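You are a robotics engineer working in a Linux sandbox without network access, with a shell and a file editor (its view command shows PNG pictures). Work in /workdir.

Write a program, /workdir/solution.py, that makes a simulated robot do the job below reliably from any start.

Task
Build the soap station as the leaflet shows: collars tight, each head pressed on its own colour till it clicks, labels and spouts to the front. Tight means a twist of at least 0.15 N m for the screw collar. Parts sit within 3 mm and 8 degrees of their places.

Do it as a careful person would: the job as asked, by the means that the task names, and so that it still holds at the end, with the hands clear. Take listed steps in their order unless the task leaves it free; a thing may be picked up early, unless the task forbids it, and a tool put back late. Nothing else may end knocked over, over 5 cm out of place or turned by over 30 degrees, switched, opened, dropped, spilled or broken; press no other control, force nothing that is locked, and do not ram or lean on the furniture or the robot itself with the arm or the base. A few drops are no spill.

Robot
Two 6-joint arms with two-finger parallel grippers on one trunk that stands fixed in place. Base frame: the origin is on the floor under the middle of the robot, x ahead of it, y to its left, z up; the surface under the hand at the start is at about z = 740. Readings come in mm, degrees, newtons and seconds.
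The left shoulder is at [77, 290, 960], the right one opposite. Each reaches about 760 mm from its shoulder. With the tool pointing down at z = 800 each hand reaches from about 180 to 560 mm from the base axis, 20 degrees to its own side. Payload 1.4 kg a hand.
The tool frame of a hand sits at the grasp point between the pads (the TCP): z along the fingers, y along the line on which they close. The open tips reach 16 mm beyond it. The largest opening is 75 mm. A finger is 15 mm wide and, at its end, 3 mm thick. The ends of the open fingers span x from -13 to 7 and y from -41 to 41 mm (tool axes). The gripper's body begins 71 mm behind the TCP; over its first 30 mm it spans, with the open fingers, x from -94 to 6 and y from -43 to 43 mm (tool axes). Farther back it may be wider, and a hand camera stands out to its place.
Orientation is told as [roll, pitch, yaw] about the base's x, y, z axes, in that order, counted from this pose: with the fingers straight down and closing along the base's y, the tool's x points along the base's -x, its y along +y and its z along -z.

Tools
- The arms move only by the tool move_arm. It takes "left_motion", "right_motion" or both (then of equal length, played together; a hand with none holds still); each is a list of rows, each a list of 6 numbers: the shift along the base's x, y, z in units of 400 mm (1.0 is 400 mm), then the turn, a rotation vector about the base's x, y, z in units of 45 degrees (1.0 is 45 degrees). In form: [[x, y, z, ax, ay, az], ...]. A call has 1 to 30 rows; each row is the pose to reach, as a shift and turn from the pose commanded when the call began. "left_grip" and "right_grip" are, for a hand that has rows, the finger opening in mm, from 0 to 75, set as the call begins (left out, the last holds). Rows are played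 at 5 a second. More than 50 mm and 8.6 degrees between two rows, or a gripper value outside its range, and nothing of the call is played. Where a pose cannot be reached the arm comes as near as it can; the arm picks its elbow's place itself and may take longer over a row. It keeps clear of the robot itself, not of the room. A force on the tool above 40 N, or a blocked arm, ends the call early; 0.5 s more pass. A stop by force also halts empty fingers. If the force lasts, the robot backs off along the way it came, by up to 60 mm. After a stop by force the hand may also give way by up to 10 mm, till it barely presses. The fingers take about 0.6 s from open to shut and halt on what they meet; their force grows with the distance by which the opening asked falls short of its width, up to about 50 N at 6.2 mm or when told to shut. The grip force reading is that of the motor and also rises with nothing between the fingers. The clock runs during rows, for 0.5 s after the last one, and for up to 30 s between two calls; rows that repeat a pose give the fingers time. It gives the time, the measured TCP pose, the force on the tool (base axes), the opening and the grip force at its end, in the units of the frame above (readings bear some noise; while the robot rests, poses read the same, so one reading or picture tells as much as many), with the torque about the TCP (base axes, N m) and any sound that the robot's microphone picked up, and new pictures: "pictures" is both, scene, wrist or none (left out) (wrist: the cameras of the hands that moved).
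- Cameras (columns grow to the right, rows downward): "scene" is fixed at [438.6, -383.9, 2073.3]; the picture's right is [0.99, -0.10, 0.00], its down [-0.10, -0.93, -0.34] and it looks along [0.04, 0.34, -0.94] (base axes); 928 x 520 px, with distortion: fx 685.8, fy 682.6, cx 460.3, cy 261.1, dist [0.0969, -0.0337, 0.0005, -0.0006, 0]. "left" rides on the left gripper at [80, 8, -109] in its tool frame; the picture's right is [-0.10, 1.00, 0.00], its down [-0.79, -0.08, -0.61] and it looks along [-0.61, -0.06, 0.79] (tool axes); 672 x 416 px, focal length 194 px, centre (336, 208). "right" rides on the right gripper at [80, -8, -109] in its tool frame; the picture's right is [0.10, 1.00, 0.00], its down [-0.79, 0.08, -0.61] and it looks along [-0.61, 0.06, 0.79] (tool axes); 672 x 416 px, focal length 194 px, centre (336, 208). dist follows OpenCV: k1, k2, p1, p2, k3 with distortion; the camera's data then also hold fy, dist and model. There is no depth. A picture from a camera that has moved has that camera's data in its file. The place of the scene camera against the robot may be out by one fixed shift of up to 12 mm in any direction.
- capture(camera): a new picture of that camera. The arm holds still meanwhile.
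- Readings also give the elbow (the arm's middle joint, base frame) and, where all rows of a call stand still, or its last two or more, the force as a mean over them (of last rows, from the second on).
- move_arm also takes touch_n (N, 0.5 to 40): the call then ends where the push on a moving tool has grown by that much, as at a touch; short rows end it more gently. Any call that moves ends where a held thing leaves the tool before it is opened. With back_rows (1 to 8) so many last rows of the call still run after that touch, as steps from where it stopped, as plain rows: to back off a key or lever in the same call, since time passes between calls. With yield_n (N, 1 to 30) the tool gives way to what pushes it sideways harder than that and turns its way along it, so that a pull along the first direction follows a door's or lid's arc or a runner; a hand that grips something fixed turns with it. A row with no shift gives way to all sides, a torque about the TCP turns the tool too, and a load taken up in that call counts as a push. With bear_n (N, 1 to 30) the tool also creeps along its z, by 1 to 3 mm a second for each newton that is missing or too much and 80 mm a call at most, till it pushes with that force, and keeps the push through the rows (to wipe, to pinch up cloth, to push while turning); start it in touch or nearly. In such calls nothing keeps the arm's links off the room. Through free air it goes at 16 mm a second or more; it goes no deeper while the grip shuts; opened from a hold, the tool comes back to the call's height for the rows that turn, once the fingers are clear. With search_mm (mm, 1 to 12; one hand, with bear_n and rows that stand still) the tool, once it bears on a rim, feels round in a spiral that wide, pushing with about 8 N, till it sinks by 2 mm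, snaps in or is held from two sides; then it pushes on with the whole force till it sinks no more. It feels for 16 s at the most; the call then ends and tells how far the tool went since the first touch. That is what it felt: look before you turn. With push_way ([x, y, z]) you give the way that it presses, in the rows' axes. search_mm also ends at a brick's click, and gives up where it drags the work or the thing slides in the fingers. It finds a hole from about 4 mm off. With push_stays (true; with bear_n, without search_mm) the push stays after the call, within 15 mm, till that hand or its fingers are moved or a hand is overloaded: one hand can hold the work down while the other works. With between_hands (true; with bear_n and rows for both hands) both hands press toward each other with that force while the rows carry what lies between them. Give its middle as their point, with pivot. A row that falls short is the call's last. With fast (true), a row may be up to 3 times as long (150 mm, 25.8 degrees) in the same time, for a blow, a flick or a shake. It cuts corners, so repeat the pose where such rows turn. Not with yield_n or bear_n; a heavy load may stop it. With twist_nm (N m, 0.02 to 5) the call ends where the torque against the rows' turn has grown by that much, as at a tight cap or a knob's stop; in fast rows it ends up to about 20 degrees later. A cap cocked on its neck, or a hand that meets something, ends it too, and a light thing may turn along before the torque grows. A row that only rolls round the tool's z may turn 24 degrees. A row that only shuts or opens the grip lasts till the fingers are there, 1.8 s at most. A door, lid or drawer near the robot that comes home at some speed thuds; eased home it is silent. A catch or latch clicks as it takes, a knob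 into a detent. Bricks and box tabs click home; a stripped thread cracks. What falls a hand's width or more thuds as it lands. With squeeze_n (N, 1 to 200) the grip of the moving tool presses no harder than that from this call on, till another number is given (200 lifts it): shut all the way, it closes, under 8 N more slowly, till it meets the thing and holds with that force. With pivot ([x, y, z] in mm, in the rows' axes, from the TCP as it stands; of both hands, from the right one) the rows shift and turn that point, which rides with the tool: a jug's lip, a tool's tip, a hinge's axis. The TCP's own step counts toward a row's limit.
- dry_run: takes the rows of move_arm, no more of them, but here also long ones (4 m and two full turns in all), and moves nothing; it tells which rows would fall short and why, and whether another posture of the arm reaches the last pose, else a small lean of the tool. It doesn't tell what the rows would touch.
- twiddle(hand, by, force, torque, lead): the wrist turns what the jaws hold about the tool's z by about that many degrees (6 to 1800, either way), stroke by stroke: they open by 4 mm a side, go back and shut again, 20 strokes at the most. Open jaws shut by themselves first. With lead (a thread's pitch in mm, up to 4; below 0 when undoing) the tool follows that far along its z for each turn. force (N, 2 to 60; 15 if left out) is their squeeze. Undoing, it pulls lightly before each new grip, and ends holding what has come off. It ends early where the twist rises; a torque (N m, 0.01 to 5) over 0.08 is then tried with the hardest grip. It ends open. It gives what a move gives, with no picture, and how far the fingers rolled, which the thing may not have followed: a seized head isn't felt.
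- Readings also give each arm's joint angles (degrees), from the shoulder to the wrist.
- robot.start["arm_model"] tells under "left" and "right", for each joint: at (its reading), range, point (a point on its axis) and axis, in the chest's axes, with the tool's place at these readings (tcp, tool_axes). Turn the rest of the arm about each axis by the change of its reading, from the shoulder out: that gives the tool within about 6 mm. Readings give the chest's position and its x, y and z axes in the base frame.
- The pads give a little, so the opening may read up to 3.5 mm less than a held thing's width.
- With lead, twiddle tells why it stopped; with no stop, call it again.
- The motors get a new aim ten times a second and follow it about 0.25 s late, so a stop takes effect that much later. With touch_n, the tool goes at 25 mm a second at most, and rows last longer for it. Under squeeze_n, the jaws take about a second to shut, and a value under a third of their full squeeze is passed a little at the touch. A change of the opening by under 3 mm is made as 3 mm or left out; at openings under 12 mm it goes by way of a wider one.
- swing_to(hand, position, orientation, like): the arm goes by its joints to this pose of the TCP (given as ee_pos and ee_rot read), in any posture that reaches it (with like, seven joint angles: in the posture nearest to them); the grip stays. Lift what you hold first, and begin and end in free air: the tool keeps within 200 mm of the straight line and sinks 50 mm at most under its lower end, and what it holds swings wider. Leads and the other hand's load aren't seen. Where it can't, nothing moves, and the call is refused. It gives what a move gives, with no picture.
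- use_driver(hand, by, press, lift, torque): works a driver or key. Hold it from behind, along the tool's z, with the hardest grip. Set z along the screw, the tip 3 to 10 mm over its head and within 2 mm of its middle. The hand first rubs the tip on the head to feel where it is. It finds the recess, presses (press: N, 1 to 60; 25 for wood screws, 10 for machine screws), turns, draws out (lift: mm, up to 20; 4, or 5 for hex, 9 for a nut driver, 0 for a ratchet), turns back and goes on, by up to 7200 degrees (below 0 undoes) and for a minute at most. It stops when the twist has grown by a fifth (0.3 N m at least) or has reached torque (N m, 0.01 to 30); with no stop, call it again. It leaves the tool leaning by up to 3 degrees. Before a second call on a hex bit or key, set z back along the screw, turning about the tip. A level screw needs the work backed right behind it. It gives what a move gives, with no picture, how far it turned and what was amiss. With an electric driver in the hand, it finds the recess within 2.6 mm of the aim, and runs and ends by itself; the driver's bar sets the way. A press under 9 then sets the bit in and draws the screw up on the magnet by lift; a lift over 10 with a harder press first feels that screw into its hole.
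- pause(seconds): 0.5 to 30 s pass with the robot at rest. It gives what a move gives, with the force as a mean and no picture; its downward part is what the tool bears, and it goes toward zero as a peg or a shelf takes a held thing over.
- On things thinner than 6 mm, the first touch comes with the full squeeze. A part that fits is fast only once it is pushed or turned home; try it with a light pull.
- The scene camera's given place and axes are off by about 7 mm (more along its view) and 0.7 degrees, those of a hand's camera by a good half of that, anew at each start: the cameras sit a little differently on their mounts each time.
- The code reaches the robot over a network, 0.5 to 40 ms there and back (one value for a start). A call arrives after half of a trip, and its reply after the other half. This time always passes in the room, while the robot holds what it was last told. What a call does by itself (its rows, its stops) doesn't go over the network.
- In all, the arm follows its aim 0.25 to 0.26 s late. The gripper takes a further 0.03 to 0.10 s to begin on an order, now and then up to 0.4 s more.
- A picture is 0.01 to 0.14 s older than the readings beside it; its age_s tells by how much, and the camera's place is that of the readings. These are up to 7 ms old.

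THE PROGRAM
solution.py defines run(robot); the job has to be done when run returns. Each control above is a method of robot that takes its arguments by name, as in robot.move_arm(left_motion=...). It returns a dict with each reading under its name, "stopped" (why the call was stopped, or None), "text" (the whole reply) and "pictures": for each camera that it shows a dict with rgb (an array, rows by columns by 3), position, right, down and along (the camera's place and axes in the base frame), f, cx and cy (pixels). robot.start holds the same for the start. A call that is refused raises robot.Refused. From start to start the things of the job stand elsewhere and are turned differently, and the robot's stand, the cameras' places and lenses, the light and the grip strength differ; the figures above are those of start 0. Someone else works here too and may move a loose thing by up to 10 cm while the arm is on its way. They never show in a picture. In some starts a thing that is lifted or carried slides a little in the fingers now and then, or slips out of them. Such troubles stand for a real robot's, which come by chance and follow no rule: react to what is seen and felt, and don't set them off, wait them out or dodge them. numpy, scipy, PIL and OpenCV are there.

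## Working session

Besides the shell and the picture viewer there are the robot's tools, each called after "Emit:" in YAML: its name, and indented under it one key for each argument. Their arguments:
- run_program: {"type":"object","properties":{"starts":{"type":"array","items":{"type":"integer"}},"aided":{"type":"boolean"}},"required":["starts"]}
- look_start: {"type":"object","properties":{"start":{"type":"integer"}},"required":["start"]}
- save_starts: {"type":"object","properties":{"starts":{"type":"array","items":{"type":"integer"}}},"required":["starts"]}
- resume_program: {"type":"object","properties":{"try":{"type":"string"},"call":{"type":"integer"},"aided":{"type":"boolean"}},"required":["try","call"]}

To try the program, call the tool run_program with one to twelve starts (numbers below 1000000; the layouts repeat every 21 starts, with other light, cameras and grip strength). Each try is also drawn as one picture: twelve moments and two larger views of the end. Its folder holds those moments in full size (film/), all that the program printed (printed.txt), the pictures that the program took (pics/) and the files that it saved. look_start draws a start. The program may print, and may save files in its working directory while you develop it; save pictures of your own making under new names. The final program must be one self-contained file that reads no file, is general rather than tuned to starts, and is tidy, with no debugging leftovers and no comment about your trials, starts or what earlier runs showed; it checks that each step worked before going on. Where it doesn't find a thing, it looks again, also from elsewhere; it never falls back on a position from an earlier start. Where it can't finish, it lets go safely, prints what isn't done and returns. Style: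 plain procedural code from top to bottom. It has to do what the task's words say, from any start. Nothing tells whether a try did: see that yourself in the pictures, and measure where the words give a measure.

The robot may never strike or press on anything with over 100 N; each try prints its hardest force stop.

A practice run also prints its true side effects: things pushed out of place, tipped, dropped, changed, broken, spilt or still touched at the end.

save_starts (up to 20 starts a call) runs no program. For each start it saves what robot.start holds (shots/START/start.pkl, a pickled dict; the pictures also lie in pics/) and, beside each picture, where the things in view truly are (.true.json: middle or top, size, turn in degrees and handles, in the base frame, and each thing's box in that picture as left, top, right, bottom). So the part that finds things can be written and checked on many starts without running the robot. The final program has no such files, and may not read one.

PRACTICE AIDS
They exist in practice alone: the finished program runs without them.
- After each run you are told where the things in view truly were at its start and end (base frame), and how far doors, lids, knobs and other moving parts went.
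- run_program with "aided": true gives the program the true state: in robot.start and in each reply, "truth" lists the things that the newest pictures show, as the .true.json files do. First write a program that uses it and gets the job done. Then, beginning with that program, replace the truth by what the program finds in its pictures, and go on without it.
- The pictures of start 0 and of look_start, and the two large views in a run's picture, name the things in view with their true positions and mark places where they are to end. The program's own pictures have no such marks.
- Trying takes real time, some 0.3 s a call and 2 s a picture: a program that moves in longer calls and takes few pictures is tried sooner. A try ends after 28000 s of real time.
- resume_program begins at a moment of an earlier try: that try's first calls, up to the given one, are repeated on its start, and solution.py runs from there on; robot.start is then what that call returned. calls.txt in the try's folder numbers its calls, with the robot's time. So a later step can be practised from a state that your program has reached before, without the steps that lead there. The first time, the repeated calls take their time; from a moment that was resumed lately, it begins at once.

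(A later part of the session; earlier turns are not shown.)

```bash
cd /workdir && cat src/10_poses.py src/20_shapes.py src/30_fit.py
```

```text
"""Build the soap station: bottles, locking bar, pump inserts, collars, pump heads.

Lengths are in mm and angles in degrees; a pose is a 4x4 matrix. Things are found by laying
models of their shapes on the hand cameras' pictures. The holder also serves as the gauge by
which the arms' readings are corrected.
"""
import itertools
import math

import cv2
import numpy as np
from scipy import ndimage
from scipy.linalg import block_diag
from scipy.optimize import least_squares
from scipy.spatial import ConvexHull
from scipy.spatial.transform import Rotation

TABLE = 740.0
SIDE = {'left': 1.0, 'right': -1.0}
COLOURS = ('purple', 'orange', 'teal')

JOB = {}      # the robot and its latest reply
ARMS = {}     # for each hand: its errors, its camera's mount, its command, what it holds
THINGS = {}   # for each thing that has been found: its kind, shape and pose


class Trouble(Exception):
    """A step did not work; it may be tried again."""


class Stuck(Exception):
    """The job can't be finished."""


# ---------------------------------------------------------------- poses

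DOWN = np.diag([-1.0, 1.0, -1.0, 1.0])


def shift(x=0.0, y=0.0, z=0.0):
    T = np.eye(4)
    T[:3, 3] = x, y, z
    return T


def turn(axis, angle):
    i, j = {'x': (1, 2), 'y': (2, 0), 'z': (0, 1)}[axis]
    c, s = math.cos(math.radians(angle)), math.sin(math.radians(angle))
    T = np.eye(4)
    T[i, i], T[i, j], T[j, i], T[j, j] = c, -s, s, c
    return T


def inverse(T):
    back = np.eye(4)
    back[:3, :3] = T[:3, :3].T
    back[:3, 3] = -T[:3, :3].T @ T[:3, 3]
    return back


def twist(six):
    """The pose for a rotation vector and a shift."""
    T = shift(*six[3:])
    T[:3, :3] = cv2.Rodrigues(np.radians(np.array(six[:3], float)))[0]
    return T


def untwist(T):
    return np.r_[Rotation.from_matrix(T[:3, :3]).as_rotvec(degrees=True), T[:3, 3]]


def moved(T, points):
    return np.asarray(points, float) @ T[:3, :3].T + T[:3, 3]


def wrapped(angle, period=360.0):
    return (angle + period / 2) % period - period / 2


def heading(T):
    return math.degrees(math.atan2(T[1, 0], T[0, 0]))


def slant(T):
    """How far a pose's z is from upright."""
    return math.degrees(math.acos(np.clip(T[2, 2], -1, 1)))


def upright(T, z):
    return shift(T[0, 3], T[1, 3], z) @ turn('z', heading(T))


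def raised(T, by):
    return shift(z=by) @ T


def apart(A, B):
    return float(np.linalg.norm(A[:3, 3] - B[:3, 3]))


def aim(point, yaw, lean=0.0, tilt=0.0):
    """A tool pose. Lean tips the fingers away from the camera, tilt along their closing line."""
    return shift(*point) @ turn('z', yaw) @ turn('y', -lean) @ turn('x', tilt) @ DOWN


def spread(sigmas, frame=np.eye(4)):
    """The covariance of a small twist, given its deviations in a frame with this pose."""
    R, (x, y, z) = frame[:3, :3], frame[:3, 3]
    lever = np.radians(np.array([[0, -z, y], [z, 0, -x], [-y, x, 0]]))
    carry = np.block([[R, np.zeros((3, 3))], [lever @ R, R]])
    return carry @ np.diag(np.square(sigmas)) @ carry.T


# ---------------------------------------------------------------- the arms' geometry

JOINTS_LOW = np.array([-148, -88, 14, -88, 2, -118.0])
JOINTS_HIGH = np.array([173, 118, 175, 88, 178, 118.0])
UPPER_ARM, FOREARM = 264.0, math.hypot(245, 60)


def shoulder(hand):
    return shift(60, 300 * SIDE[hand], 960)


def forward(hand, q):
    """The tool's pose, from the shoulder, for six joint angles."""
    s = SIDE[hand]
    return (turn('z', -s * q[0]) @ shift(20) @ turn('y', q[1]) @ shift(z=UPPER_ARM) @ turn('y', q[2] - 90)
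            @ shift(245, 0, 60) @ turn('y', q[3]) @ shift(74) @ turn('z', s * (q[4] - 90))
            @ turn('x', -s * q[5]) @ shift(166.3, 0, -44) @ turn('y', 90))


def backward(hand, T):
    """The joint angles for a tool pose given from the shoulder, and the reach left over."""
    s = SIDE[hand]
    wrist = T[:3, 3] - T[:3, :3] @ (44, 0, 166.3)
    azimuth = math.degrees(math.atan2(wrist[1], wrist[0]))
    local = turn('z', -azimuth) @ T
    yaw = math.degrees(math.asin(max(-1.0, min(1.0, local[1, 2]))))
    pitch = math.atan2(-local[2, 2], local[0, 2])
    out = math.hypot(wrist[0], wrist[1]) - 20 - 74 * math.cos(pitch)
    up = wrist[2] + 74 * math.sin(pitch)
    span = math.hypot(out, up)
    bend = math.acos(max(-1.0, min(1.0, (span ** 2 - UPPER_ARM ** 2 - FOREARM ** 2) / (2 * UPPER_ARM * FOREARM))))
    lift = math.atan2(out, up) - math.atan2(FOREARM * math.sin(bend), UPPER_ARM + FOREARM * math.cos(bend))
    lift, elbow, pitch = map(math.degrees, (lift, bend + math.atan2(60, 245), pitch))
    rest = turn('z', -yaw) @ turn('y', -pitch) @ local
    roll = math.degrees(math.atan2(rest[2, 1], rest[1, 1]))
    q = np.array([-s * azimuth, lift, elbow, pitch - lift - elbow + 90, 90 + s * yaw, -s * roll])
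    return q, UPPER_ARM + FOREARM - span


def true_pose(hand, q, errors):
    """Where the tool truly is. The errors are those of the joints, the shoulder and the tool."""
    return shoulder(hand) @ twist(errors[6:12]) @ forward(hand, q + errors[:6]) @ twist(errors[12:])


def set_errors(hand, errors):
    ARMS[hand].update(errors=errors, from_room=inverse(shoulder(hand) @ twist(errors[6:12])),
                      from_tool=inverse(twist(errors[12:])))


def joints_for(hand, T):
    """The joint readings at which the tool truly has this pose, and the reach left over."""
    arm = ARMS[hand]
    q, spare = backward(hand, arm['from_room'] @ T @ arm['from_tool'])
    return q - arm['errors'][:6], spare


def leeway(hand, T):
    """How well a pose is within the arm's range: the least margin, in mm or degrees."""
    q, spare = joints_for(hand, T)
    return min(spare, (q - JOINTS_LOW).min(), (JOINTS_HIGH - q).min())


def read_pose(hand):
    reply = JOB['reply']
    roll, pitch, yaw = reply[hand + '_ee_rot']
    return aim(reply[hand + '_ee_pos'], yaw, -pitch, roll)


def read_joints(hand):
    return backward(hand, inverse(shoulder(hand)) @ read_pose(hand))[0]


def tool(hand):
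    return true_pose(hand, read_joints(hand), ARMS[hand]['errors'])
# ---------------------------------------------------------------- shapes

FLOOR = 12.0          # the holder's floor above the table
PITCH = 75.0          # from one pocket to the next
NECK_TOP = 118.0      # above a bottle's foot
BAR_HOLE = 14.5
BAR_SEAT = 102.0      # the posts' shoulders above the table


def solid(corners, paint, step=3.0, holes=()):
    """A convex solid with points along its edges and the normals of the faces that meet there.

    Holes, as (x, radius), go right through it along z.
    """
    corners = np.array(corners, float)
    hull = ConvexHull(corners)
    samples = []
    for face, (triangle, neighbours) in enumerate(zip(hull.simplices, hull.neighbors)):
        for k, other in enumerate(neighbours):
            first, second = hull.equations[face, :3], hull.equations[other, :3]
            if other > face and first @ second < 0.9999:
                a, b = corners[np.delete(triangle, k)]
                length = np.linalg.norm(b - a)
                count = max(1, round(length / step))
                samples += [np.r_[a + (b - a) * (i + 0.5) / count, (b - a) / length, first, second, length / count]
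                            for i in range(count)]
    for (x, radius), (z, up) in itertools.product(holes, ((corners[:, 2].min(), -1), (corners[:, 2].max(), 1))):
        count = round(radius * 5)
        for c, s in ((math.cos(a), math.sin(a)) for a in np.arange(count) * 2 * math.pi / count):
            samples.append(np.r_[x + radius * c, radius * s, z, -s, c, 0, 0, 0, up, -c, -s, 0, 2 * math.pi / 5])
    samples = np.array(samples)
    middle = (corners.min(0) + corners.max(0)) / 2
    return dict(paint=paint, holes=holes, corners=corners[hull.vertices], planes=np.unique(hull.equations.round(6), axis=0),
                middle=middle, radius=np.linalg.norm(corners - middle, axis=1).max(), points=samples[:, :3],
                tangents=samples[:, 3:6], first=samples[:, 6:9], second=samples[:, 9:12], lengths=samples[:, 12])


def box(xs, ys, zs, paint):
    return solid(list(itertools.product(xs, ys, zs)), paint)


def lathe(profile, paint, x=0.0, y=0.0, sides=20):
    """A round solid from (radius, height) pairs."""
    widen = 2 / (1 + math.cos(math.pi / sides))
    return solid([(x + widen * r * math.cos(a), y + widen * r * math.sin(a), z) for r, z in profile
                  for a in np.arange(sides) * 2 * math.pi / sides], paint, 2.0)


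def disc(radius, z, paint, x=0.0):
    return lathe([(radius, z), (radius, z + 0.1)], paint, x)


def holder_shape():
    """The front, with the name plates, is towards -y."""
    shape = [box((-136.5, 136.5), (-42.8, 42.8), (FLOOR - 0.3, FLOOR), 'steel')]
    wall = [(25.2, FLOOR), (29.5, FLOOR), (29.5, FLOOR + 24.1), (25.2, FLOOR + 21.6)]
    for x, colour in zip((-PITCH, 0, PITCH), COLOURS):
        for yaw in (0, 90, 180, 270):
            shape.append(solid(moved(shift(x) @ turn('z', yaw), [(u, s * u, z) for u, z in wall for s in (-1, 1)]),
                               'black'))
        shape.append(box((x - 23.3, x + 23.3), (-29.8, -29.5), (FLOOR + 1.5, FLOOR + 18), colour))
    for x in (-122, 122):
        shape.append(lathe([(7, FLOOR), (7, BAR_SEAT)], 'post', x))
        shape.append(lathe([(4, BAR_SEAT), (4, 116.3), (2, 118.3)], 'post', x))
    return shape


def bottle_shape(colour):
    """The label is towards -y."""
    corner = [(21 + 3 * math.cos(a) - inset, 21 + 3 * math.sin(a) - inset, z) for a in np.radians([0, 45, 90])
              for z, inset in ((0, 1.5), (2, 0), (87.5, 0), (89.5, 1.5))]
    return [solid(np.vstack([moved(turn('z', yaw), corner) for yaw in (0, 90, 180, 270)]), colour),
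            lathe([(12, 89.5), (12, NECK_TOP + 0.3)], colour), disc(8.2, NECK_TOP + 0.3, 'hole'),
            box((-19.5, 19.5), (-24.2, -24), (33, 77), 'label')]


def insert_shape():
    """Heights count from the underside of the flange."""
    return [lathe([(12.1, 0), (12.1, 2)], 'white'), lathe([(6.5, 2), (6.5, 18.7)], 'white'),
            lathe([(3.4, 18.7), (3.4, 32)], 'white'), lathe([(7.2, -28), (7.2, 0)], 'white'),
            lathe([(2.8, -95), (2.8, -28)], 'white')]


def collar_shape():
    return [lathe([(16.5, 0), (16.5, 17), (15.7, 18)], 'chrome'), disc(15.7, 18, 'mirror'), disc(7.3, 18.1, 'bore')]


def head_shape(colour):
    """The spout is towards -y."""
    return [lathe([(11.4, 0), (11.4, 10)], colour), lathe([(13.5, 10), (13.5, 16.7), (12.5, 17.7)], colour),
            box((-4, 4), (-40, 0), (12.3, 16.8), colour)]


def bar_shape():
    return [solid(list(itertools.product((-135, 135), (-21, 21), (0, 10.9))), 'black',
                  holes=[(x, BAR_HOLE) for x in (-PITCH, 0, PITCH)])]


def rest_shape():
    return [box((-106, 106), (-6, 6), (0, 12), 'wood')] + [box((x - 6, x + 6), (-30, 30), (0, 12), 'wood')
                                                           for x in (-100, 100)]


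def block_shape():
    return [box((-90, 90), (-27.5, 27.5), (0, 100), 'wood')]


def leaflet_shape():
    """It leans back, towards +y, from its lower edge."""
    return [box((-210, 210), (0, 30), (0, 3), 'paper'),
            solid([(x, y, z) for x in (-210, 210) for y, z in ((0, 0), (135, 265), (135, 0))], 'label', 9)]


def stand_shape():
    return [box((-62, 182), (-388, 388), (832, 896), 'black')]


# The room that each kind takes up, as upright prisms with rounded corners:
# x, y, half length, half width, corner radius, bottom, top.
BULK = dict(
    holder=[(0, 0, 137, 43, 0, 0, FLOOR), (0, 0, 105, 30, 0, 0, 37),
            (-122, 0, 7, 7, 7, 0, BAR_SEAT), (122, 0, 7, 7, 7, 0, BAR_SEAT),
            (-122, 0, 4, 4, 4, 0, 119), (122, 0, 4, 4, 4, 0, 119)],
    bottle=[(0, 0, 24, 24, 3, 0, 89.5), (0, 0, 12, 12, 12, 0, NECK_TOP)],
    bar=[(0, 0, 135, 21, 0, 0, 11)],
    rest=[(0, 0, 106, 6, 0, 0, 12), (-100, 0, 6, 30, 0, 0, 12), (100, 0, 6, 30, 0, 0, 12)],
    block=[(0, 0, 90, 27.5, 0, 0, 100)],
    leaflet=[(0, z / 2 + 50, 220, 60, 0, z, z + 45) for z in range(0, 270, 45)],
    stand=[(55, 0, 122, 430, 0, 812, 900), (60, 300, 50, 50, 50, 832, 1010), (60, -300, 50, 50, 50, 832, 1010)],
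    insert=[(0, 0, 12, 12, 12, 0, 2), (0, 0, 6.5, 6.5, 6.5, -95, 18.5), (0, 0, 3.5, 3.5, 3.5, 0, 31.5)],
    collar=[(0, 0, 16.5, 16.5, 16.5, 0, 18)],
    head=[(0, 0, 13.5, 13.5, 13.5, 0, 18), (0, -20, 4, 20, 0, 12, 17)])

# A finger from its tip back, as (z, least x, thickness); its flat side is at x = 7.5.
FINGER = ((17, -7, 2.5), (-13, -28, 6.5), (-54, -88, 24), (-71, -92, 24))

# The fingers' outlines as the left hand's camera sees them, in the tool's axes with the jaws shut.
FINGER_OUTLINES = {
    -1: [(-27.2, -23.7, -61.7), (7.3, -23.9, -61.6), (7.6, -23.5, -54), (7.6, -6.4, -13.4), (7.3, -2.1, 11.6),
         (5.5, -1.4, 18.5), (-6.7, -0.3, 15.2), (-50.7, -2.7, -34.6)],
    1: [(-42, 1, -25.2), (-7.1, -0.7, 14.6), (3.6, 0.1, 18), (6.7, 1.4, 14.3), (7.4, 6, -13.5),
        (7.1, 21.6, -50.1), (4.6, 23.5, -68.5), (-37.3, 24.8, -67.5)]}


def finger_shape(side, grown=0.0):
    return [solid([(x, side * y, z + grown) for z, back, thick in pair for x in (back - grown, 7.5 + grown)
                   for y in (-grown, thick + grown)], 'hand') for pair in zip(FINGER, FINGER[1:])]


def corners_of(shape):
    return np.vstack([piece['corners'] for piece in shape])


def skin(shape, step):
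    """Points all over the solids of a shape, about a step apart."""
    points = []
    for piece in shape:
        for a, b, c in piece['corners'][ConvexHull(piece['corners']).simplices]:
            n = int(max(np.linalg.norm(b - a), np.linalg.norm(c - a), np.linalg.norm(c - b)) / step * 2) + 1
            points += [a + (b - a) * i / n + (c - a) * j / n for i in range(n + 1) for j in range(n + 1 - i)]
    points = np.vstack([corners_of(shape), points])
    return points[np.unique(np.round(points / step), axis=0, return_index=True)[1]]


PALM = [box((-94, 8), (-45, 45), (-101, -66), 'hand'), lathe([(31, -240), (31, -101)], 'hand', -44, 0, 10)]
FINGER_MASKS = {side: finger_shape(side, 1.2) for side in (-1, 1)}
FINGER_SKINS = {side: np.vstack([skin(finger_shape(side)[:1], 4), skin(finger_shape(side)[1:], 9)]) for side in (-1, 1)}
PALM_SKINS = {hand: skin(PALM + [box((-15, 75), (3 * s, 13 * s), (-131, -117), 'hand'),
                                 box((73, 100), (-5 * s, 21 * s), (-131, -103), 'hand')], 13)
              for hand, s in SIDE.items()}


def add_thing(name, kind, pose=None, colour=None):
    """Note a thing. Its pose is None while it is not known. It may sit on a base; its seat is its pose there."""
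    shapes = dict(holder=holder_shape, bottle=bottle_shape, bar=bar_shape, rest=rest_shape, block=block_shape,
                  insert=insert_shape, collar=collar_shape, head=head_shape, leaflet=leaflet_shape, stand=stand_shape)
    shape = shapes[kind](colour) if colour else shapes[kind]()
    size = np.linalg.norm(corners_of(shape), axis=1).max()
    THINGS[name] = dict(name=name, kind=kind, colour=colour, shape=shape, size=size, pose=pose, last=pose,
                        hand=None, base=None, seat=None, votes=0, tried=[])
    return THINGS[name]


def group(base):
    """A thing and all that sits on it, each with its pose on the base."""
    return [(base, np.eye(4))] + [(thing, thing['seat']) for thing in THINGS.values() if thing['base'] == base['name']]


def set_pose(base, pose):
    for thing, seat in group(base):
        thing['pose'] = None if pose is None else pose @ seat
        thing['last'] = thing['last'] if pose is None else thing['pose']


def set_seat(thing, base, seat):
    thing.update(base=base['name'], seat=seat)
    set_pose(base, base['pose'])
# ---------------------------------------------------------------- laying shapes on pictures

# Brightness, red less green, and yellow less blue, all relative to the table top.
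PAINTS = dict(table=(1, 0, 0), steel=(0.85, 0.04, -0.2), post=(0.9, 0.03, -0.13), black=(0.15, 0, -0.03),
              purple=(0.38, 0.28, -0.18), orange=(0.58, 0.43, 0.56), teal=(0.45, -0.43, -0.33), wood=(0.6, 0.2, 0.3),
              white=(0.95, 0, -0.15), label=(1, 0, -0.1), paper=(1, 0, -0.12), hand=(0.15, 0, 0), hole=(0.1, 0, 0),
              chrome=(0.8, 0, -0.1), mirror=(0.7, 0, -0.1), bore=(0.15, 0, 0))
CHANGEABLE = ('post', 'white', 'chrome', 'mirror', 'bore')   # may look lighter or darker than their surroundings
TONE_WEIGHTS = np.array([1, 2, 2.0])


def project(view, points):
    """Pixels for points in the camera's axes."""
    return points[..., :2] / np.maximum(points[..., 2:], 1e-3) * view['f'] + view['centre']


def rays(view, pixels):
    return np.c_[(pixels - view['centre']) / view['f'], np.ones(len(pixels))]


def sample(image, pixels):
    pixels = pixels.astype(np.float32)
    return cv2.remap(image, pixels[..., 0], pixels[..., 1], cv2.INTER_LINEAR, borderMode=cv2.BORDER_REPLICATE)


def tones_of(rgb):
    """The picture in the tones of PAINTS. The table is the bright, yellowish bulk of its upper half."""
    some = rgb[2:len(rgb) // 2, 2::4].reshape(-1, 3).astype(np.float32)
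    some = some[some.sum(1) >= np.median(some.sum(1))]
    yellow = (some[:, 0] + some[:, 1]) / 2 / (some[:, 2] + 1)
    low, high = np.percentile(yellow, (40, 85))
    c = rgb / np.maximum(np.median(some[(yellow >= low) & (yellow <= high)], axis=0), 1)
    return np.dstack([c.mean(2), c[..., 0] - c[..., 1], (c[..., 0] + c[..., 1]) / 2 - c[..., 2]]).astype(np.float32)


def make_view(hand, picture):
    """A picture with the readings and the holding that go with it."""
    return dict(hand=hand, tones=tones_of(picture['rgb']), f=picture['f'],
                centre=np.array([picture['cx'], picture['cy']]) - 0.5, joints=read_joints(hand),
                opening=JOB['reply'][hand + '_opening'], held=ARMS[hand]['held'], grasp=ARMS[hand]['grasp'])


def camera(view):
    arm = ARMS[view['hand']]
    return true_pose(view['hand'], view['joints'], arm['errors']) @ arm['mount']


def hand_pieces(view):
    """The solids of the hand, each with its pose in the camera's axes."""
    T = inverse(ARMS[view['hand']]['mount'])
    return [(T, piece) for piece in PALM] + [(T @ shift(y=side * view['opening'] / 2), piece)
                                             for side in (-1, 1) for piece in FINGER_MASKS[side]]


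def surroundings(view, without=()):
    """The solids of the hand and of the known things, each with its pose in the camera's axes."""
    pieces, from_room = hand_pieces(view), inverse(camera(view))
    for name, thing in THINGS.items():
        if name in without:
            continue
        if name == view['held']:
            T = inverse(view['grasp'] @ ARMS[view['hand']]['mount'])
        elif thing['hand'] is None and thing['pose'] is not None:
            T = from_room @ thing['pose']
        else:
            continue
        pieces += [(T, piece) for piece in thing['shape']]
    return pieces


def cast(directions, pieces):
    """For each ray: the depth and the number of the first piece that it meets, or -1."""
    depth, hit = np.full(len(directions), np.inf), np.full(len(directions), -1)
    units = directions / np.linalg.norm(directions, axis=1, keepdims=True)
    for number, (T, piece) in enumerate(pieces):
        middle = moved(T, piece['middle'])
        near = np.flatnonzero(middle @ middle - (units @ middle) ** 2 < piece['radius'] ** 2)
        if len(near):
            normals = piece['planes'][:, :3] @ T[:3, :3].T
            slope = directions[near] @ normals.T + 1e-12
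            at = (normals @ T[:3, 3] - piece['planes'][:, 3]) / slope
            enter, leave = np.where(slope < 0, at, 0).max(1), np.where(slope > 0, at, np.inf).min(1)
            first = (enter < leave) & (enter > 0) & (enter < depth[near])
            for x, radius in piece['holes']:
                ends = [moved(inverse(T), directions[near] * np.minimum(t, 1e4)[:, None]) for t in (enter, leave)]
                first &= np.maximum(*(np.hypot(end[:, 0] - x, end[:, 1]) for end in ends)) > radius
            depth[near[first]], hit[near[first]] = enter[first], number
    return depth, hit


def across(view, points, tangents):
    """Pixels of points on edges, the edges' normals in the picture, and pixels per mm along them."""
    pixels = project(view, points)
    along = (project(view, points + 0.1 * tangents) - pixels) * 10
    scale = np.linalg.norm(along, axis=1) + 1e-9
    return pixels, np.c_[along[:, 1], -along[:, 0]] / scale[:, None], scale


def in_picture(view, points, border=4):
    pixels = project(view, points)
    height, width = view['tones'].shape[:2]
    return (points[..., 2] > 15) & (np.abs(pixels - (width / 2, height / 2)) < (width / 2 - border, height / 2 - border)).all(-1)


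def outline(view, own, others):
    """Points on the visible outlines of the own pieces, with the paints on both sides."""
    found = []
    for number, (T, piece) in enumerate(own):
        sight = inverse(T)[:3, 3] - piece['points']
        rim = ((sight * piece['first']).sum(1) > 0) != ((sight * piece['second']).sum(1) > 0)
        found.append(np.c_[moved(T, piece['points'][rim]), piece['tangents'][rim] @ T[:3, :3].T,
                           (piece['first'] + piece['second'])[rim] @ T[:3, :3].T, piece['lengths'][rim],
                           np.full(rim.sum(), number)])
    found = np.vstack(found)
    found = found[in_picture(view, found[:, :3])]
    points, outward, numbers = found[:, :3], found[:, 6:9], found[:, 10].astype(int)
    pixels, normals, scale = across(view, points, found[:, 3:6])
    normals *= np.sign(((project(view, points + 0.1 * outward) - pixels) * normals).sum(1))[:, None]
    pieces = own + others
    depth, hit = cast(rays(view, np.vstack([pixels + k * normals for k in (0, -0.7, 0.7, 2)])), pieces)
    paints = np.array([piece['paint'] for _, piece in pieces] + ['table'])
    _, inner, outer, beyond = paints[hit.reshape(4, -1)]
    clear = ((depth[:len(points)] > points[:, 2] - 0.5) & (inner == paints[numbers]) & (outer != inner)
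             & (beyond == outer) & (outer != 'hand'))
    edges = dict(points=points, pixels=pixels, normals=normals, inner=inner, outer=outer,
                 weights=np.minimum(found[:, 9] * scale / 3, 1))
    return {key: value[clear] for key, value in edges.items()}


def steps(edges, change):
    """How well changes of tone, several for each edge point, match the paints there; 1 is a fair match."""
    due = np.array([np.subtract(PAINTS[b], PAINTS[a]) for a, b in zip(edges['inner'], edges['outer'])]) * TONE_WEIGHTS
    size = np.linalg.norm(due, axis=1, keepdims=True) + 1e-6
    signed = np.einsum('nsc,nc->ns', change, due / size * TONE_WEIGHTS) / (0.22 * size + 0.03)
    either = np.isin(edges['inner'], CHANGEABLE) & ~np.isin(edges['outer'], ('black', 'hole'))
    return np.where(either[:, None], np.linalg.norm(change * (1, 1.5, 1.5), axis=2) / 0.11, signed)


def crossings(view, edges, reach):
    """Where along each edge point's normal the picture has a matching edge, and how clearly."""
    offsets = np.arange(-reach - 1.5, reach + 1.6, 0.5)
    normals = edges['normals']
    line = edges['pixels'][:, None] + offsets[None, :, None] * normals[:, None]
    beside = np.c_[-normals[:, 1], normals[:, 0]][:, None]
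    tones = sum(sample(view['tones'], line + k * beside) for k in (-1, 0, 1)) / 3
    match = steps(edges, tones[:, 4:] - tones[:, :-4])
    before, here, after = match[:, :-2], match[:, 1:-1], match[:, 2:]
    peak = (here > before) & (here >= after) & (here > 0)
    at = offsets[3:-3] + np.where(peak, 0.25 * (after - before) / np.where(peak, 2 * here - before - after, 1), 0)
    return at, np.where(peak, 1 - 1 / (1 + np.abs(here) ** 3), 0)


def best_slide(view, edges, reach):
    """The shift of the whole outline, in pixels, at which it matches the picture best."""
    smooth = cv2.GaussianBlur(view['tones'], (0, 0), 1.0)
    slides = np.mgrid[-reach:reach + 0.1:1.5, -reach:reach + 0.1:1.5].reshape(2, -1).T
    outer, inner = (sample(smooth, (edges['pixels'] + k * edges['normals'])[:, None] + slides) for k in (1.5, -1.5))
    return slides[(edges['weights'] @ np.clip(steps(edges, outer - inner), -0.5, 2)).argmax()]


def fit(view, guess, trace, prior, reach=6, slide=0):
    """Adjust a pose in the camera's axes until the outline that trace gives for it lies on the picture's edges.

    Gives the pose, the information on it, the doubt that is left, the share of the outline that was
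    found, and its length. A seventh unknown takes up how much blur and sharpening widen the outline.
    """
    T, stiffness, change = guess, np.linalg.inv(block_diag(prior, 0.15 ** 2)), np.zeros(7)
    stages = [(reach, (reach / 1.5, reach / 2, reach / 3, reach / 4)), (4, (2, 1.5, 1.2, 1)), (2, (1, 0.8, 0.7, 0.6))]
    for span, widths in ([(slide, ())] if slide else []) + stages:
        edges = trace(T)
        weights, normals = edges['weights'], edges['normals']
        if weights.sum() < 5:
            return dict(pose=guess, information=np.zeros((6, 6)), doubt=prior, share=0.0, length=0.0)
        local = moved(inverse(T), edges['points'])
        slopes = np.stack([((project(view, moved(T @ twist(d), local)) - edges['pixels']) * normals).sum(1) * 100
                           for d in np.eye(6) * 0.01] + [np.ones(len(local))], 1)
        pull, change[:6] = stiffness[:, :6] @ untwist(inverse(guess) @ T), 0
        if widths:
            at, clearness = crossings(view, edges, span)
        else:
            weighted = slopes.T * weights / 4
            change = np.linalg.solve(weighted @ slopes + stiffness, weighted @ normals @ best_slide(view, edges, span) - pull)
        for width in np.repeat(widths, 2):
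            votes = clearness * np.exp(-0.5 * ((at - (slopes @ change)[:, None]) / width) ** 2)
            total = votes.sum(1)
            weighted = slopes.T * (weights * total / (total + 0.1)) / (2 * width ** 2)
            change = np.linalg.solve(weighted @ slopes + stiffness, weighted @ ((votes * at).sum(1) / (total + 1e-9)) - pull)
        T = T @ twist(change[:6])
    doubt = np.linalg.inv(weighted @ slopes + stiffness)[:6, :6]
    return dict(pose=T, information=np.linalg.inv(doubt) - stiffness[:6, :6], doubt=doubt, length=float(weights.sum()),
                share=float(weights @ np.minimum(total, 1) / weights.sum()))


def fit_things(view, members, guess, doubt, slide=0, sway=(0.15, 0.4)):
    """Fit a rigid group of (thing, pose in the group) in the room; sway is the doubt about the camera's pose."""
    eye = camera(view)
    guess = inverse(eye) @ guess
    others = surroundings(view, [thing['name'] for thing, _ in members])

    def trace(T):
        return outline(view, [(T @ place, piece) for thing, place in members for piece in thing['shape']], others)

    result = fit(view, guess, trace, doubt + spread(np.repeat(sway, 3), inverse(guess)), slide=slide)
    return dict(result, in_camera=result['pose'], pose=eye @ result['pose'])


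def fit_thing(view, thing, doubt, guess=None, **options):
    return fit_things(view, [(thing, np.eye(4))], thing['pose'] if guess is None else guess, doubt, **options)


# ---------------------------------------------------------------- calibration

def finger_edges(view, T):
    """Points on the outlines of the fingers, for a pose of the tool in the camera's axes."""
    s, points, tangents = SIDE[view['hand']], [], []
    for side, chain in FINGER_OUTLINES.items():
        chain = (np.array(chain) + (0, side * view['opening'] / 2, 0)) * (1, s, 1)
        for a, b in zip(chain, chain[1:]):
            length = np.linalg.norm(b - a)
            count = max(1, int(length / 3))
            points += [a + (b - a) * (i + 0.5) / count for i in range(count)]
            tangents += [(b - a) / length * s] * count
    points = moved(T, points)
    pixels, normals, _ = across(view, points, np.array(tangents) @ T[:3, :3].T)
    return dict(points=points, pixels=pixels, normals=normals, weights=np.ones(len(points)),
                inner=np.full(len(points), 'hand'), outer=np.full(len(points), 'table'))


def calibrate_mount(hand, views):
    """Find how the camera sits on the hand. The fingers stand out in the mean of several pictures."""
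    view = dict(views[-1], tones=np.mean([v['tones'] for v in views], axis=0))
    mount = ARMS[hand]['mount']
    result = fit(view, inverse(mount), lambda T: finger_edges(view, T), spread((0.4, 0.4, 0.4, 3, 3, 5), mount), 20)
    if result['share'] < 0.5:
        raise Trouble(f'the {hand} camera does not show its fingers')
    ARMS[hand]['mount'] = inverse(result['pose'])


ERROR_SIZES = np.array([1, 1, 1, 3, 3, 3, 0.7, 0.7, 0.7, 10, 10, 6, 0.2, 0.2, 0.2, 2, 2, 3])


def calibrate_arms(sightings):
    """Find the arms' errors and the holder's pose from (view, fit of the holder) pairs."""
    start = THINGS['holder']['pose']
    scatter = spread((0.1, 0.1, 0.1, 0.4, 0.4, 0.4))
    roots = [np.linalg.cholesky(np.linalg.inv(np.linalg.inv(result['information'] + np.eye(6) * 1e-3) + scatter)).T
             for _, result in sightings]

    def unpack(x):
        return dict(left=x[:18], right=x[18:36]), start @ twist((0, 0, x[36], x[37], x[38], 0))

    def misfit(x):
        errors, holder = unpack(x)
        terms = [x[:36] / np.tile(ERROR_SIZES, 2), x[36:] / 100]
        for (view, result), root in zip(sightings, roots):
            eye = true_pose(view['hand'], view['joints'], errors[view['hand']]) @ ARMS[view['hand']]['mount']
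            terms.append(root @ untwist(inverse(eye @ result['in_camera']) @ holder))
        return np.concatenate(terms)

    first = np.r_[ARMS['left']['errors'], ARMS['right']['errors'], 0, 0, 0]
    errors, THINGS['holder']['pose'] = unpack(least_squares(misfit, first, loss='soft_l1', f_scale=2, ftol=1e-4).x)
    for hand in SIDE:
        set_errors(hand, errors[hand])
```

```bash
cd /workdir && cat src/40_find.py src/55_survey.py
```

```text
# ---------------------------------------------------------------- finding things

# For each paint: the least and the most of brightness, of redness and of yellowness.
TINTS = dict(table=((0.62, -0.08, -0.05), (2, 0.08, 0.17)), black=((0, -0.15, -0.25), (0.33, 0.15, 0.2)),
             purple=((0, 0.17, -1), (2, 2, 0.12)), orange=((0, 0.35, 0.52), (2, 2, 3)), teal=((0, -2, -2), (2, -0.18, -0.04)),
             wood=((0.28, 0.12, 0.2), (2, 0.35, 0.5)), label=((0.5, -0.13, -0.2), (2, 0.13, 0.12)),
             paper=((0.5, -0.1, -0.3), (2, 0.1, -0.045)), white=((0.6, -0.1, -0.3), (2, 0.1, -0.045)),
             bore=((0, -0.15, -0.25), (0.42, 0.22, 0.4)))
CELL = 4.0
PLAN = np.stack(np.meshgrid(np.arange(120, 920, CELL), np.arange(-700, 701, CELL), indexing='ij'), -1)
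SYMMETRY = dict(holder=180, bottle=90, bar=180, block=180, collar=1)

# How each kind may rest on the table, the usual way first.
RESTS = dict(bar=[shift(z=12), shift()],
             bottle=[shift(), shift(-45, 0, 24) @ turn('y', 90)],
             insert=[shift(z=12) @ turn('y', 84.5)],
             collar=[shift()],
             head=[shift(), shift(z=17.7) @ turn('y', 180)])


def painted(view, paint):
    """Which pixels may show this paint. Chrome is whatever does not look like the table."""
    if paint in ('chrome', 'mirror'):
        return 1 - painted(view, 'table')
    tones = view['tones']
    return cv2.inRange(np.dstack([tones[..., 0], tones[..., 1:] / (tones[..., :1] + 0.1)]), *TINTS[paint]) / np.float32(255)


def uncovered(view):
    """Which pixels show neither the hand nor a known thing."""
    mask = np.ones(view['tones'].shape[:2], np.uint8)
    for T, piece in surroundings(view):
        corners = moved(T, piece['corners'])
        if corners[:, 2].max() > 15:
            corners[:, 2] = np.maximum(corners[:, 2], 5)
            cv2.fillConvexPoly(mask, cv2.convexHull(project(view, corners).round().astype(np.int32)), 0)
    return cv2.erode(mask, np.ones((5, 5))).astype(np.float32)


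def evidence(views, plan, slices):
    """For each (paint, height), a map over the plan with the share of the views that show the paint there."""
    sums = np.zeros((len(slices), *plan.shape[:2], 2), np.float32)
    for view in views:
        free, from_room = uncovered(view), inverse(camera(view))
        layers = {paint: np.dstack([painted(view, paint) * free, free]) for paint in {paint for paint, _ in slices}}
        level = (plan @ from_room[:3, :2].T + from_room[:3, 3]).astype(np.float32)
        for total, (paint, z) in zip(sums, slices):
            points = level + np.float32((TABLE + z) * from_room[:3, 2])
            pixels = points[..., :2] / np.maximum(points[..., 2:], 1) * np.float32(view['f']) + np.float32(view['centre'])
            weight = np.minimum(1, (1.3 * view['f']) ** 2 / np.einsum('ijk,ijk->ij', points, points)) * (points[..., 2] > 15)
            total += cv2.remap(layers[paint], pixels, None, cv2.INTER_LINEAR) * weight[..., None]
    return sums[..., 0] / (sums[..., 1] + 0.15)


def stencils(thing, rest):
    """Level cuts through a resting thing, as (paint, height): weights that add up to 1 on it and -1 round it."""
    half = int(np.linalg.norm(moved(rest, corners_of(thing['shape']))[:, :2], axis=1).max() / CELL) + 6
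    x, y = np.mgrid[-half:half + 1, -half:half + 1] * CELL
    cuts = {}
    for member, seat in (item for item in group(thing) if item[0] is thing or item[0]['kind'] == 'bottle'):
        paint = member['colour'] or ('black' if member['kind'] == 'holder' else member['shape'][0]['paint'])
        pieces = [piece for piece in member['shape'] if piece['paint'] == paint]
        heights = moved(rest @ seat, corners_of(pieces))[:, 2]
        for z in heights.min() + np.ptp(heights) * np.array((0.15, 0.5, 0.83)):
            points = moved(inverse(rest @ seat), np.dstack([x, y, np.full(x.shape, z)]))
            inside = np.any([(points @ p['planes'][:, :3].T + p['planes'][:, 3]).max(-1) < 1 for p in pieces], axis=0)
            away = ndimage.distance_transform_edt(~inside) * CELL
            cuts[paint, z] = inside, (away > 5) & (away < 17)
    if thing['kind'] == 'collar' and slant(rest) < 45:
        cuts = {(paint, z): cuts[paint, z], ('bore', 18): (np.hypot(x, y) < 5, np.abs(np.hypot(x, y) - 18) < 6)}
    if thing['kind'] == 'leaflet':
        front, ends = (np.abs(x) < 210) & (np.abs(y + 20) < 16), (np.abs(np.abs(x) - 225) < 10) & (np.abs(y) < 16)
        cuts = {(paint, 2): (inside, front | ends), ('table', 2): (front | ends, inside)}
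    return {key: np.float32(on / on.sum() - off / off.sum()) for key, (on, off) in cuts.items() if on.any()}


def candidates(thing, views, rest, count, centre=(450, 0), reach=900):
    """The best few (score, pose) for a thing that rests in this way within reach of a point; 1 is the top score."""
    cuts = stencils(thing, rest)
    near = np.abs(PLAN - centre) < reach + thing['size']
    plan = PLAN[near[:, 0, 0]][:, near[0, :, 1]]
    maps = evidence(views, plan, list(cuts))
    allowed = (np.linalg.norm(plan - centre, axis=2) < reach) & (np.hypot(plan[..., 0] - 60, np.abs(plan[..., 1]) - 300) < 850)
    period = SYMMETRY.get(thing['kind'], 360) if slant(rest) < 45 and len(cuts) <= 3 else 360
    found = []
    for yaw in range(0, period, 4 if thing['size'] > 130 else 10):
        score = 1
        for chart, cut in zip(maps, cuts.values()):
            turned = cv2.warpAffine(cut, cv2.getRotationMatrix2D((len(cut) // 2,) * 2, yaw, 1), cut.shape)
            score = score * np.maximum(cv2.filter2D(chart, -1, turned), 0.02) ** (1 / len(cuts))
        peaks = np.argwhere((score == cv2.dilate(score, np.ones((9, 9)))) & allowed & (score > 0.1))
        found += [(float(score[i, j]), plan[i, j], yaw) for i, j in peaks]
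    best = []
    for score, place, yaw in sorted(found, key=lambda item: -item[0]):
        if len(best) < count and all(math.dist(place, p) > 30 or abs(wrapped(yaw - a, period)) > 25 for _, p, a in best):
            best.append((score, place, yaw))
    return [(score, shift(*place, TABLE) @ turn('z', yaw) @ rest) for score, place, yaw in best]


def clearest(views, thing, pose, count):
    """The views that show most of a thing's outline at this pose."""
    def length(view):
        T = inverse(camera(view)) @ pose
        if not in_picture(view, T[:3, 3], -40):
            return 0
        return outline(view, [(T, piece) for piece in thing['shape']], hand_pieces(view))['weights'].sum()
    return [view for seen, view in sorted(zip(map(length, views), views), key=lambda item: -item[0])[:count] if seen > 8]


def refined(views, thing, pose, doubt):
    """Fit a thing that rests on the table to several views. Gives its pose and the share of its outline found."""
    found, length = 0.0, 1e-6
    for number, view in enumerate(views + views[:1]):
        result = fit_things(view, group(thing), pose, doubt, slide=0 if number else 9, sway=(0.2, 1))
        pose, doubt = result['pose'], result['doubt'] + on_table(pose, 0.5, 0.5)
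        found, length = found + result['share'] * result['length'], length + result['length']
    return pose, found / length


def on_table(pose, place, yaw):
    """The doubt about a thing that can only shift and turn on the table."""
    return spread((0.05, 0.05, yaw, place, place, 0.3), inverse(pose) @ shift(*pose[:3, 3]))


def turned_like(pose, other):
    """A pose, or the same turned round, whichever is more like another."""
    return pose @ turn('z', 180 * round((heading(other) - heading(pose)) / 180))


def find(thing, views, ways=1, **region):
    """Search the views for a thing on the table, in its first few ways of resting. Tells whether it was found."""
    set_pose(thing, None)
    found = []
    for rest in RESTS.get(thing['kind'], [shift()])[:ways]:
        for score, guess in candidates(thing, views, rest, 6 if thing['kind'] == 'collar' else 3, **region):
            if thing['kind'] in ('holder', 'block') and thing['last'] is not None:
                guess = turned_like(guess, thing['last'])
            pose, share = refined(clearest(views, thing, guess, 3), thing, guess, on_table(guess, 6, 12))
            if score > 0.2 and share > 0.35:
                found.append((score * share, upright(pose @ inverse(rest), TABLE) @ rest))
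    if found:
        set_pose(thing, max(found, key=lambda item: item[0])[1])
        thing['votes'] = 0
        if thing['kind'] == 'bar' and thing['pose'][2, 3] > TABLE + 6:
            add_thing('rest', 'rest', upright(thing['pose'], TABLE))
    return bool(found)


def looks_bare(view, thing):
    """Whether a view shows mostly table where a thing should be."""
    T = inverse(camera(view)) @ thing['pose']
    points = moved(T, skin(thing['shape'], 9))
    pixels = project(view, points[in_picture(view, points)])
    hit = cast(rays(view, pixels), [(T, piece) for piece in thing['shape']] + surroundings(view, [thing['name']]))[1]
    own = (hit >= 0) & (hit < len(thing['shape']))
    return own.any() and sample(painted(view, 'table'), pixels[None, own]).mean() > 0.4


def tally(view, thing, T, paints):
    """How many pixels would show these paints on a thing's front, for a pose in the camera's axes, and how many do."""
    corners = corners_of(piece for piece in thing['shape'] if piece['paint'] in paints)
    sight = inverse(T)[:3, 3] - corners.mean(0)
    pixels = project(view, moved(T, corners)[in_picture(view, moved(T, corners), -60)])
    counts = np.zeros(2)
    if len(pixels) and -sight[1] > 0.3 * np.linalg.norm(sight):
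        low, high = np.clip([pixels.min(0), pixels.max(0) + 1], 0, view['tones'].shape[1::-1]).astype(int)
        step = max(1, round(math.sqrt(np.prod(high - low) / 900)))
        rows, columns = np.mgrid[low[1]:high[1]:step, low[0]:high[0]:step].reshape(2, -1)
        own = [(T, piece) for piece in thing['shape']]
        hit = cast(rays(view, np.c_[columns, rows]), own + surroundings(view, [thing['name']]))[1]
        for number, piece in enumerate(thing['shape']):
            if piece['paint'] in paints:
                shown = painted(view, piece['paint'])[rows, columns][hit == number]
                counts += step ** 2 * np.array([len(shown), shown.sum()])
    return counts


def front_votes(thing, view):
    """For each turn that leaves a bottle's or the holder's outline as it is: how much a view speaks for it."""
    paints, par = (COLOURS, 0.15) if thing['kind'] == 'holder' else (['label'], 0.2)
    result = fit_thing(view, thing, on_table(thing['pose'], 1, 1), slide=15, sway=(0.5, 3))
    due, seen = np.transpose([tally(view, thing, result['in_camera'] @ turn('z', yaw), paints)
                              for yaw in range(0, 360, SYMMETRY[thing['kind']])])
    return (seen / par - due) / (due + 150) * (result['share'] > 0.3)


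def find_front(thing, views):
    """Turn a bottle's or the holder's pose so that its label or name plates are most likely in front."""
    votes = thing['votes'] + sum(front_votes(thing, view) for view in views)
    set_pose(thing, thing['pose'] @ turn('z', votes.argmax() * SYMMETRY[thing['kind']]))
    thing['votes'] = np.roll(votes, -votes.argmax())


def front_in_doubt(thing):
    return thing['kind'] in ('holder', 'bottle') and thing['votes'][0] < thing['votes'][1:].max() + 0.5
# ---------------------------------------------------------------- looking round

# Where each hand takes its first pictures: azimuth, distance, height, yaw and lean.
SURVEY = ((-35, 300, 970, 0, 10), (-25, 380, 980, 0, 40), (-30, 380, 950, 40, 0), (-35, 410, 950, -50, 8),
          (0, 330, 960, -70, 15), (25, 380, 970, -90, 10), (10, 360, 990, 0, 35), (-10, 380, 970, 95, 10), PARKING)


def views_from(places):
    """A view from each of these (hand, tool pose) that there is a way to."""
    for hand, T in places:
        if route(hand, tool(hand), T, 75):
            travel(hand, T, 75)
            yield look(hand)


def survey_views():
    return list(views_from((hand, post(hand, *place)) for hand in SIDE for place in SURVEY))


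def vantages(point, hands):
    """(hand, tool pose, camera's place) for the views that can be had of a point."""
    options = []
    for hand, yaw, lean, aside in itertools.product(hands, range(0, 360, 20), (0, -20, 20, 40, 55), (0, -150, 150)):
        T = aim(point, yaw, lean) @ shift(-20, aside, -170 + abs(aside) / 2)
        T = raised(T, max(0, TABLE + 165 - T[2, 3]))
        if leeway(hand, T) > 8 and clearance(moved(T, hand_points(hand, 75))) > 25:
            options.append((hand, T, (T @ ARMS[hand]['mount'])[:3, 3]))
    return options


def views_of(point, hands=tuple(SIDE), count=5, side=None):
    """New views of a point, each from as far as can be from those before; with a side, only from that direction."""
    options, eyes = vantages(point, hands), []
    if side is not None:
        options = [item for item in options if (item[2] - point) @ side > 0.45 * math.dist(item[2], point) + 20]
    for _ in range(min(count, len(options))):
        hand, T, eye = options.pop(int(np.argmax([
            min((math.dist(eye, other) for other in eyes), default=0) - apart(T, tool(hand)) / 4 for hand, T, eye in options])))
        eyes.append(eye)
        yield from views_from([(hand, T)])


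def good_fits(views, guesses, **options):
    """(view, fit of the holder) for those of one hand's views in which the holder fits well."""
    fits = [(view, fit_thing(view, THINGS['holder'], on_table(guess, 3, 1), guess, **options))
            for view, guess in zip(views, guesses)]
    usual = np.percentile([result['share'] for _, result in fits], 80)
    return [(view, result) for view, result in fits if result['share'] > max(0.3, 0.72 * usual) and result['length'] > 40]


def gauge(views):
    """Find the holder, and by it the errors of both arms. Tells whether that worked."""
    def own(hand):
        return [view for view in views if view['hand'] == hand]

    def sightings(hand):
        return good_fits(own(hand), itertools.repeat(holder['pose']), slide=9, sway=(1, 4))

    holder = add_thing('holder', 'holder')
    seen = {hand: [(candidates(holder, [view], shift(), 1, reach=450) or [(0, shift())])[0] for view in own(hand)]
            for hand in SIDE}
    best, first = max(seen['left'] + seen['right'], key=lambda item: item[0])[1], []
    for hand in SIDE:
        guesses = [turned_like(pose, best) if apart(pose, best) < 70 else best for _, pose in seen[hand]]
        first.append(good_fits(own(hand), guesses, slide=18, sway=(3, 10)))
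    if min(map(len, first)) < 2:
        return False
    holder['pose'] = best
    calibrate_arms(first[0] + first[1])
    find_leaflet(views)
    for hand in SIDE:
        views.extend(views_of(raised(holder['pose'], 40)[:3, 3], [hand], 8 - len(sightings(hand))))
    calibrate_arms(sightings('left') + sightings('right'))
    set_pose(holder, holder['pose'])
    return True


def find_leaflet(views):
    """The leaflet is only something to keep clear of."""
    THINGS.pop('leaflet', None)
    leaflet = add_thing('leaflet', 'leaflet')
    for score, pose in candidates(leaflet, views, shift(), 1):
        if score > 0.45:
            set_pose(leaflet, pose)
    if leaflet['pose'] is None:
        del THINGS['leaflet']


def make_sure_of_front(thing, views):
    """Tell the front from these views and, while it is in doubt, from views of the two likeliest sides."""
    find_front(thing, views)
    sides = [-(thing['pose'] @ turn('z', k * SYMMETRY[thing['kind']]))[:3, 1] for k in np.argsort(-thing['votes'])[:2]]
    middle = moved(thing['pose'], (0, 0, 45))
    more = itertools.chain(*(views_of(middle, count=2, side=side) for side in sides))
    while front_in_doubt(thing) and (view := next(more, None)):
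        find_front(thing, [view])
    if thing['kind'] == 'holder' and front_in_doubt(thing):
        raise Stuck("the front of the holder can't be told")


def search(thing):
    """Look for a thing round where it last was, then all over the table."""
    views = survey_views()
    if thing['last'] is not None:
        views += views_of((*thing['last'][:2, 3], TABLE + 20), count=3)
        find(thing, views, 9, centre=thing['last'][:2, 3], reach=250)
    if thing['pose'] is None:
        find(thing, views, 9)
    if thing['pose'] is None:
        for place in ((750, 300), (750, -100), (500, -500), (250, -200), (250, 200), (500, 550)):
            views += views_of((*place, TABLE), count=2)
        if not find(thing, views, 9):
            raise Stuck(f"the {thing['name']} is nowhere to be seen")
    if thing['kind'] in ('holder', 'bottle'):
        make_sure_of_front(thing, views)


def survey():
    """Find everything that the job needs."""
    views = survey_views()
    for hand in SIDE:
        calibrate_mount(hand, [view for view in views if view['hand'] == hand])
    if not gauge(views):
        for place in ((350, 200), (350, -200), (550, 0)):
            for hand in SIDE:
                views += views_of((*place, TABLE), [hand], 2)
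        if not gauge(views):
            raise Stuck('the holder is nowhere to be seen')
    find_leaflet(views)
    block = add_thing('block', 'block')
    for number in (1, 2, 3):
        set_seat(add_thing(f'insert {number}', 'insert'), block, shift(60 * (number - 2), 0, 100.5))
    loose = ([block, add_thing('bar', 'bar')]
             + [add_thing(f'{colour} {kind}', kind, None, colour) for kind in ('bottle', 'head') for colour in COLOURS]
             + [add_thing(f'collar {number}', 'collar') for number in (1, 2, 3)])
    for thing in loose:
        find(thing, views)
    for thing in [THINGS['holder']] + loose:
        if thing['pose'] is None:
            search(thing)
        elif thing['kind'] in ('holder', 'bottle'):
            make_sure_of_front(thing, views)
    JOB['places'] = [thing['pose'][:2, 3] for thing in loose]
```

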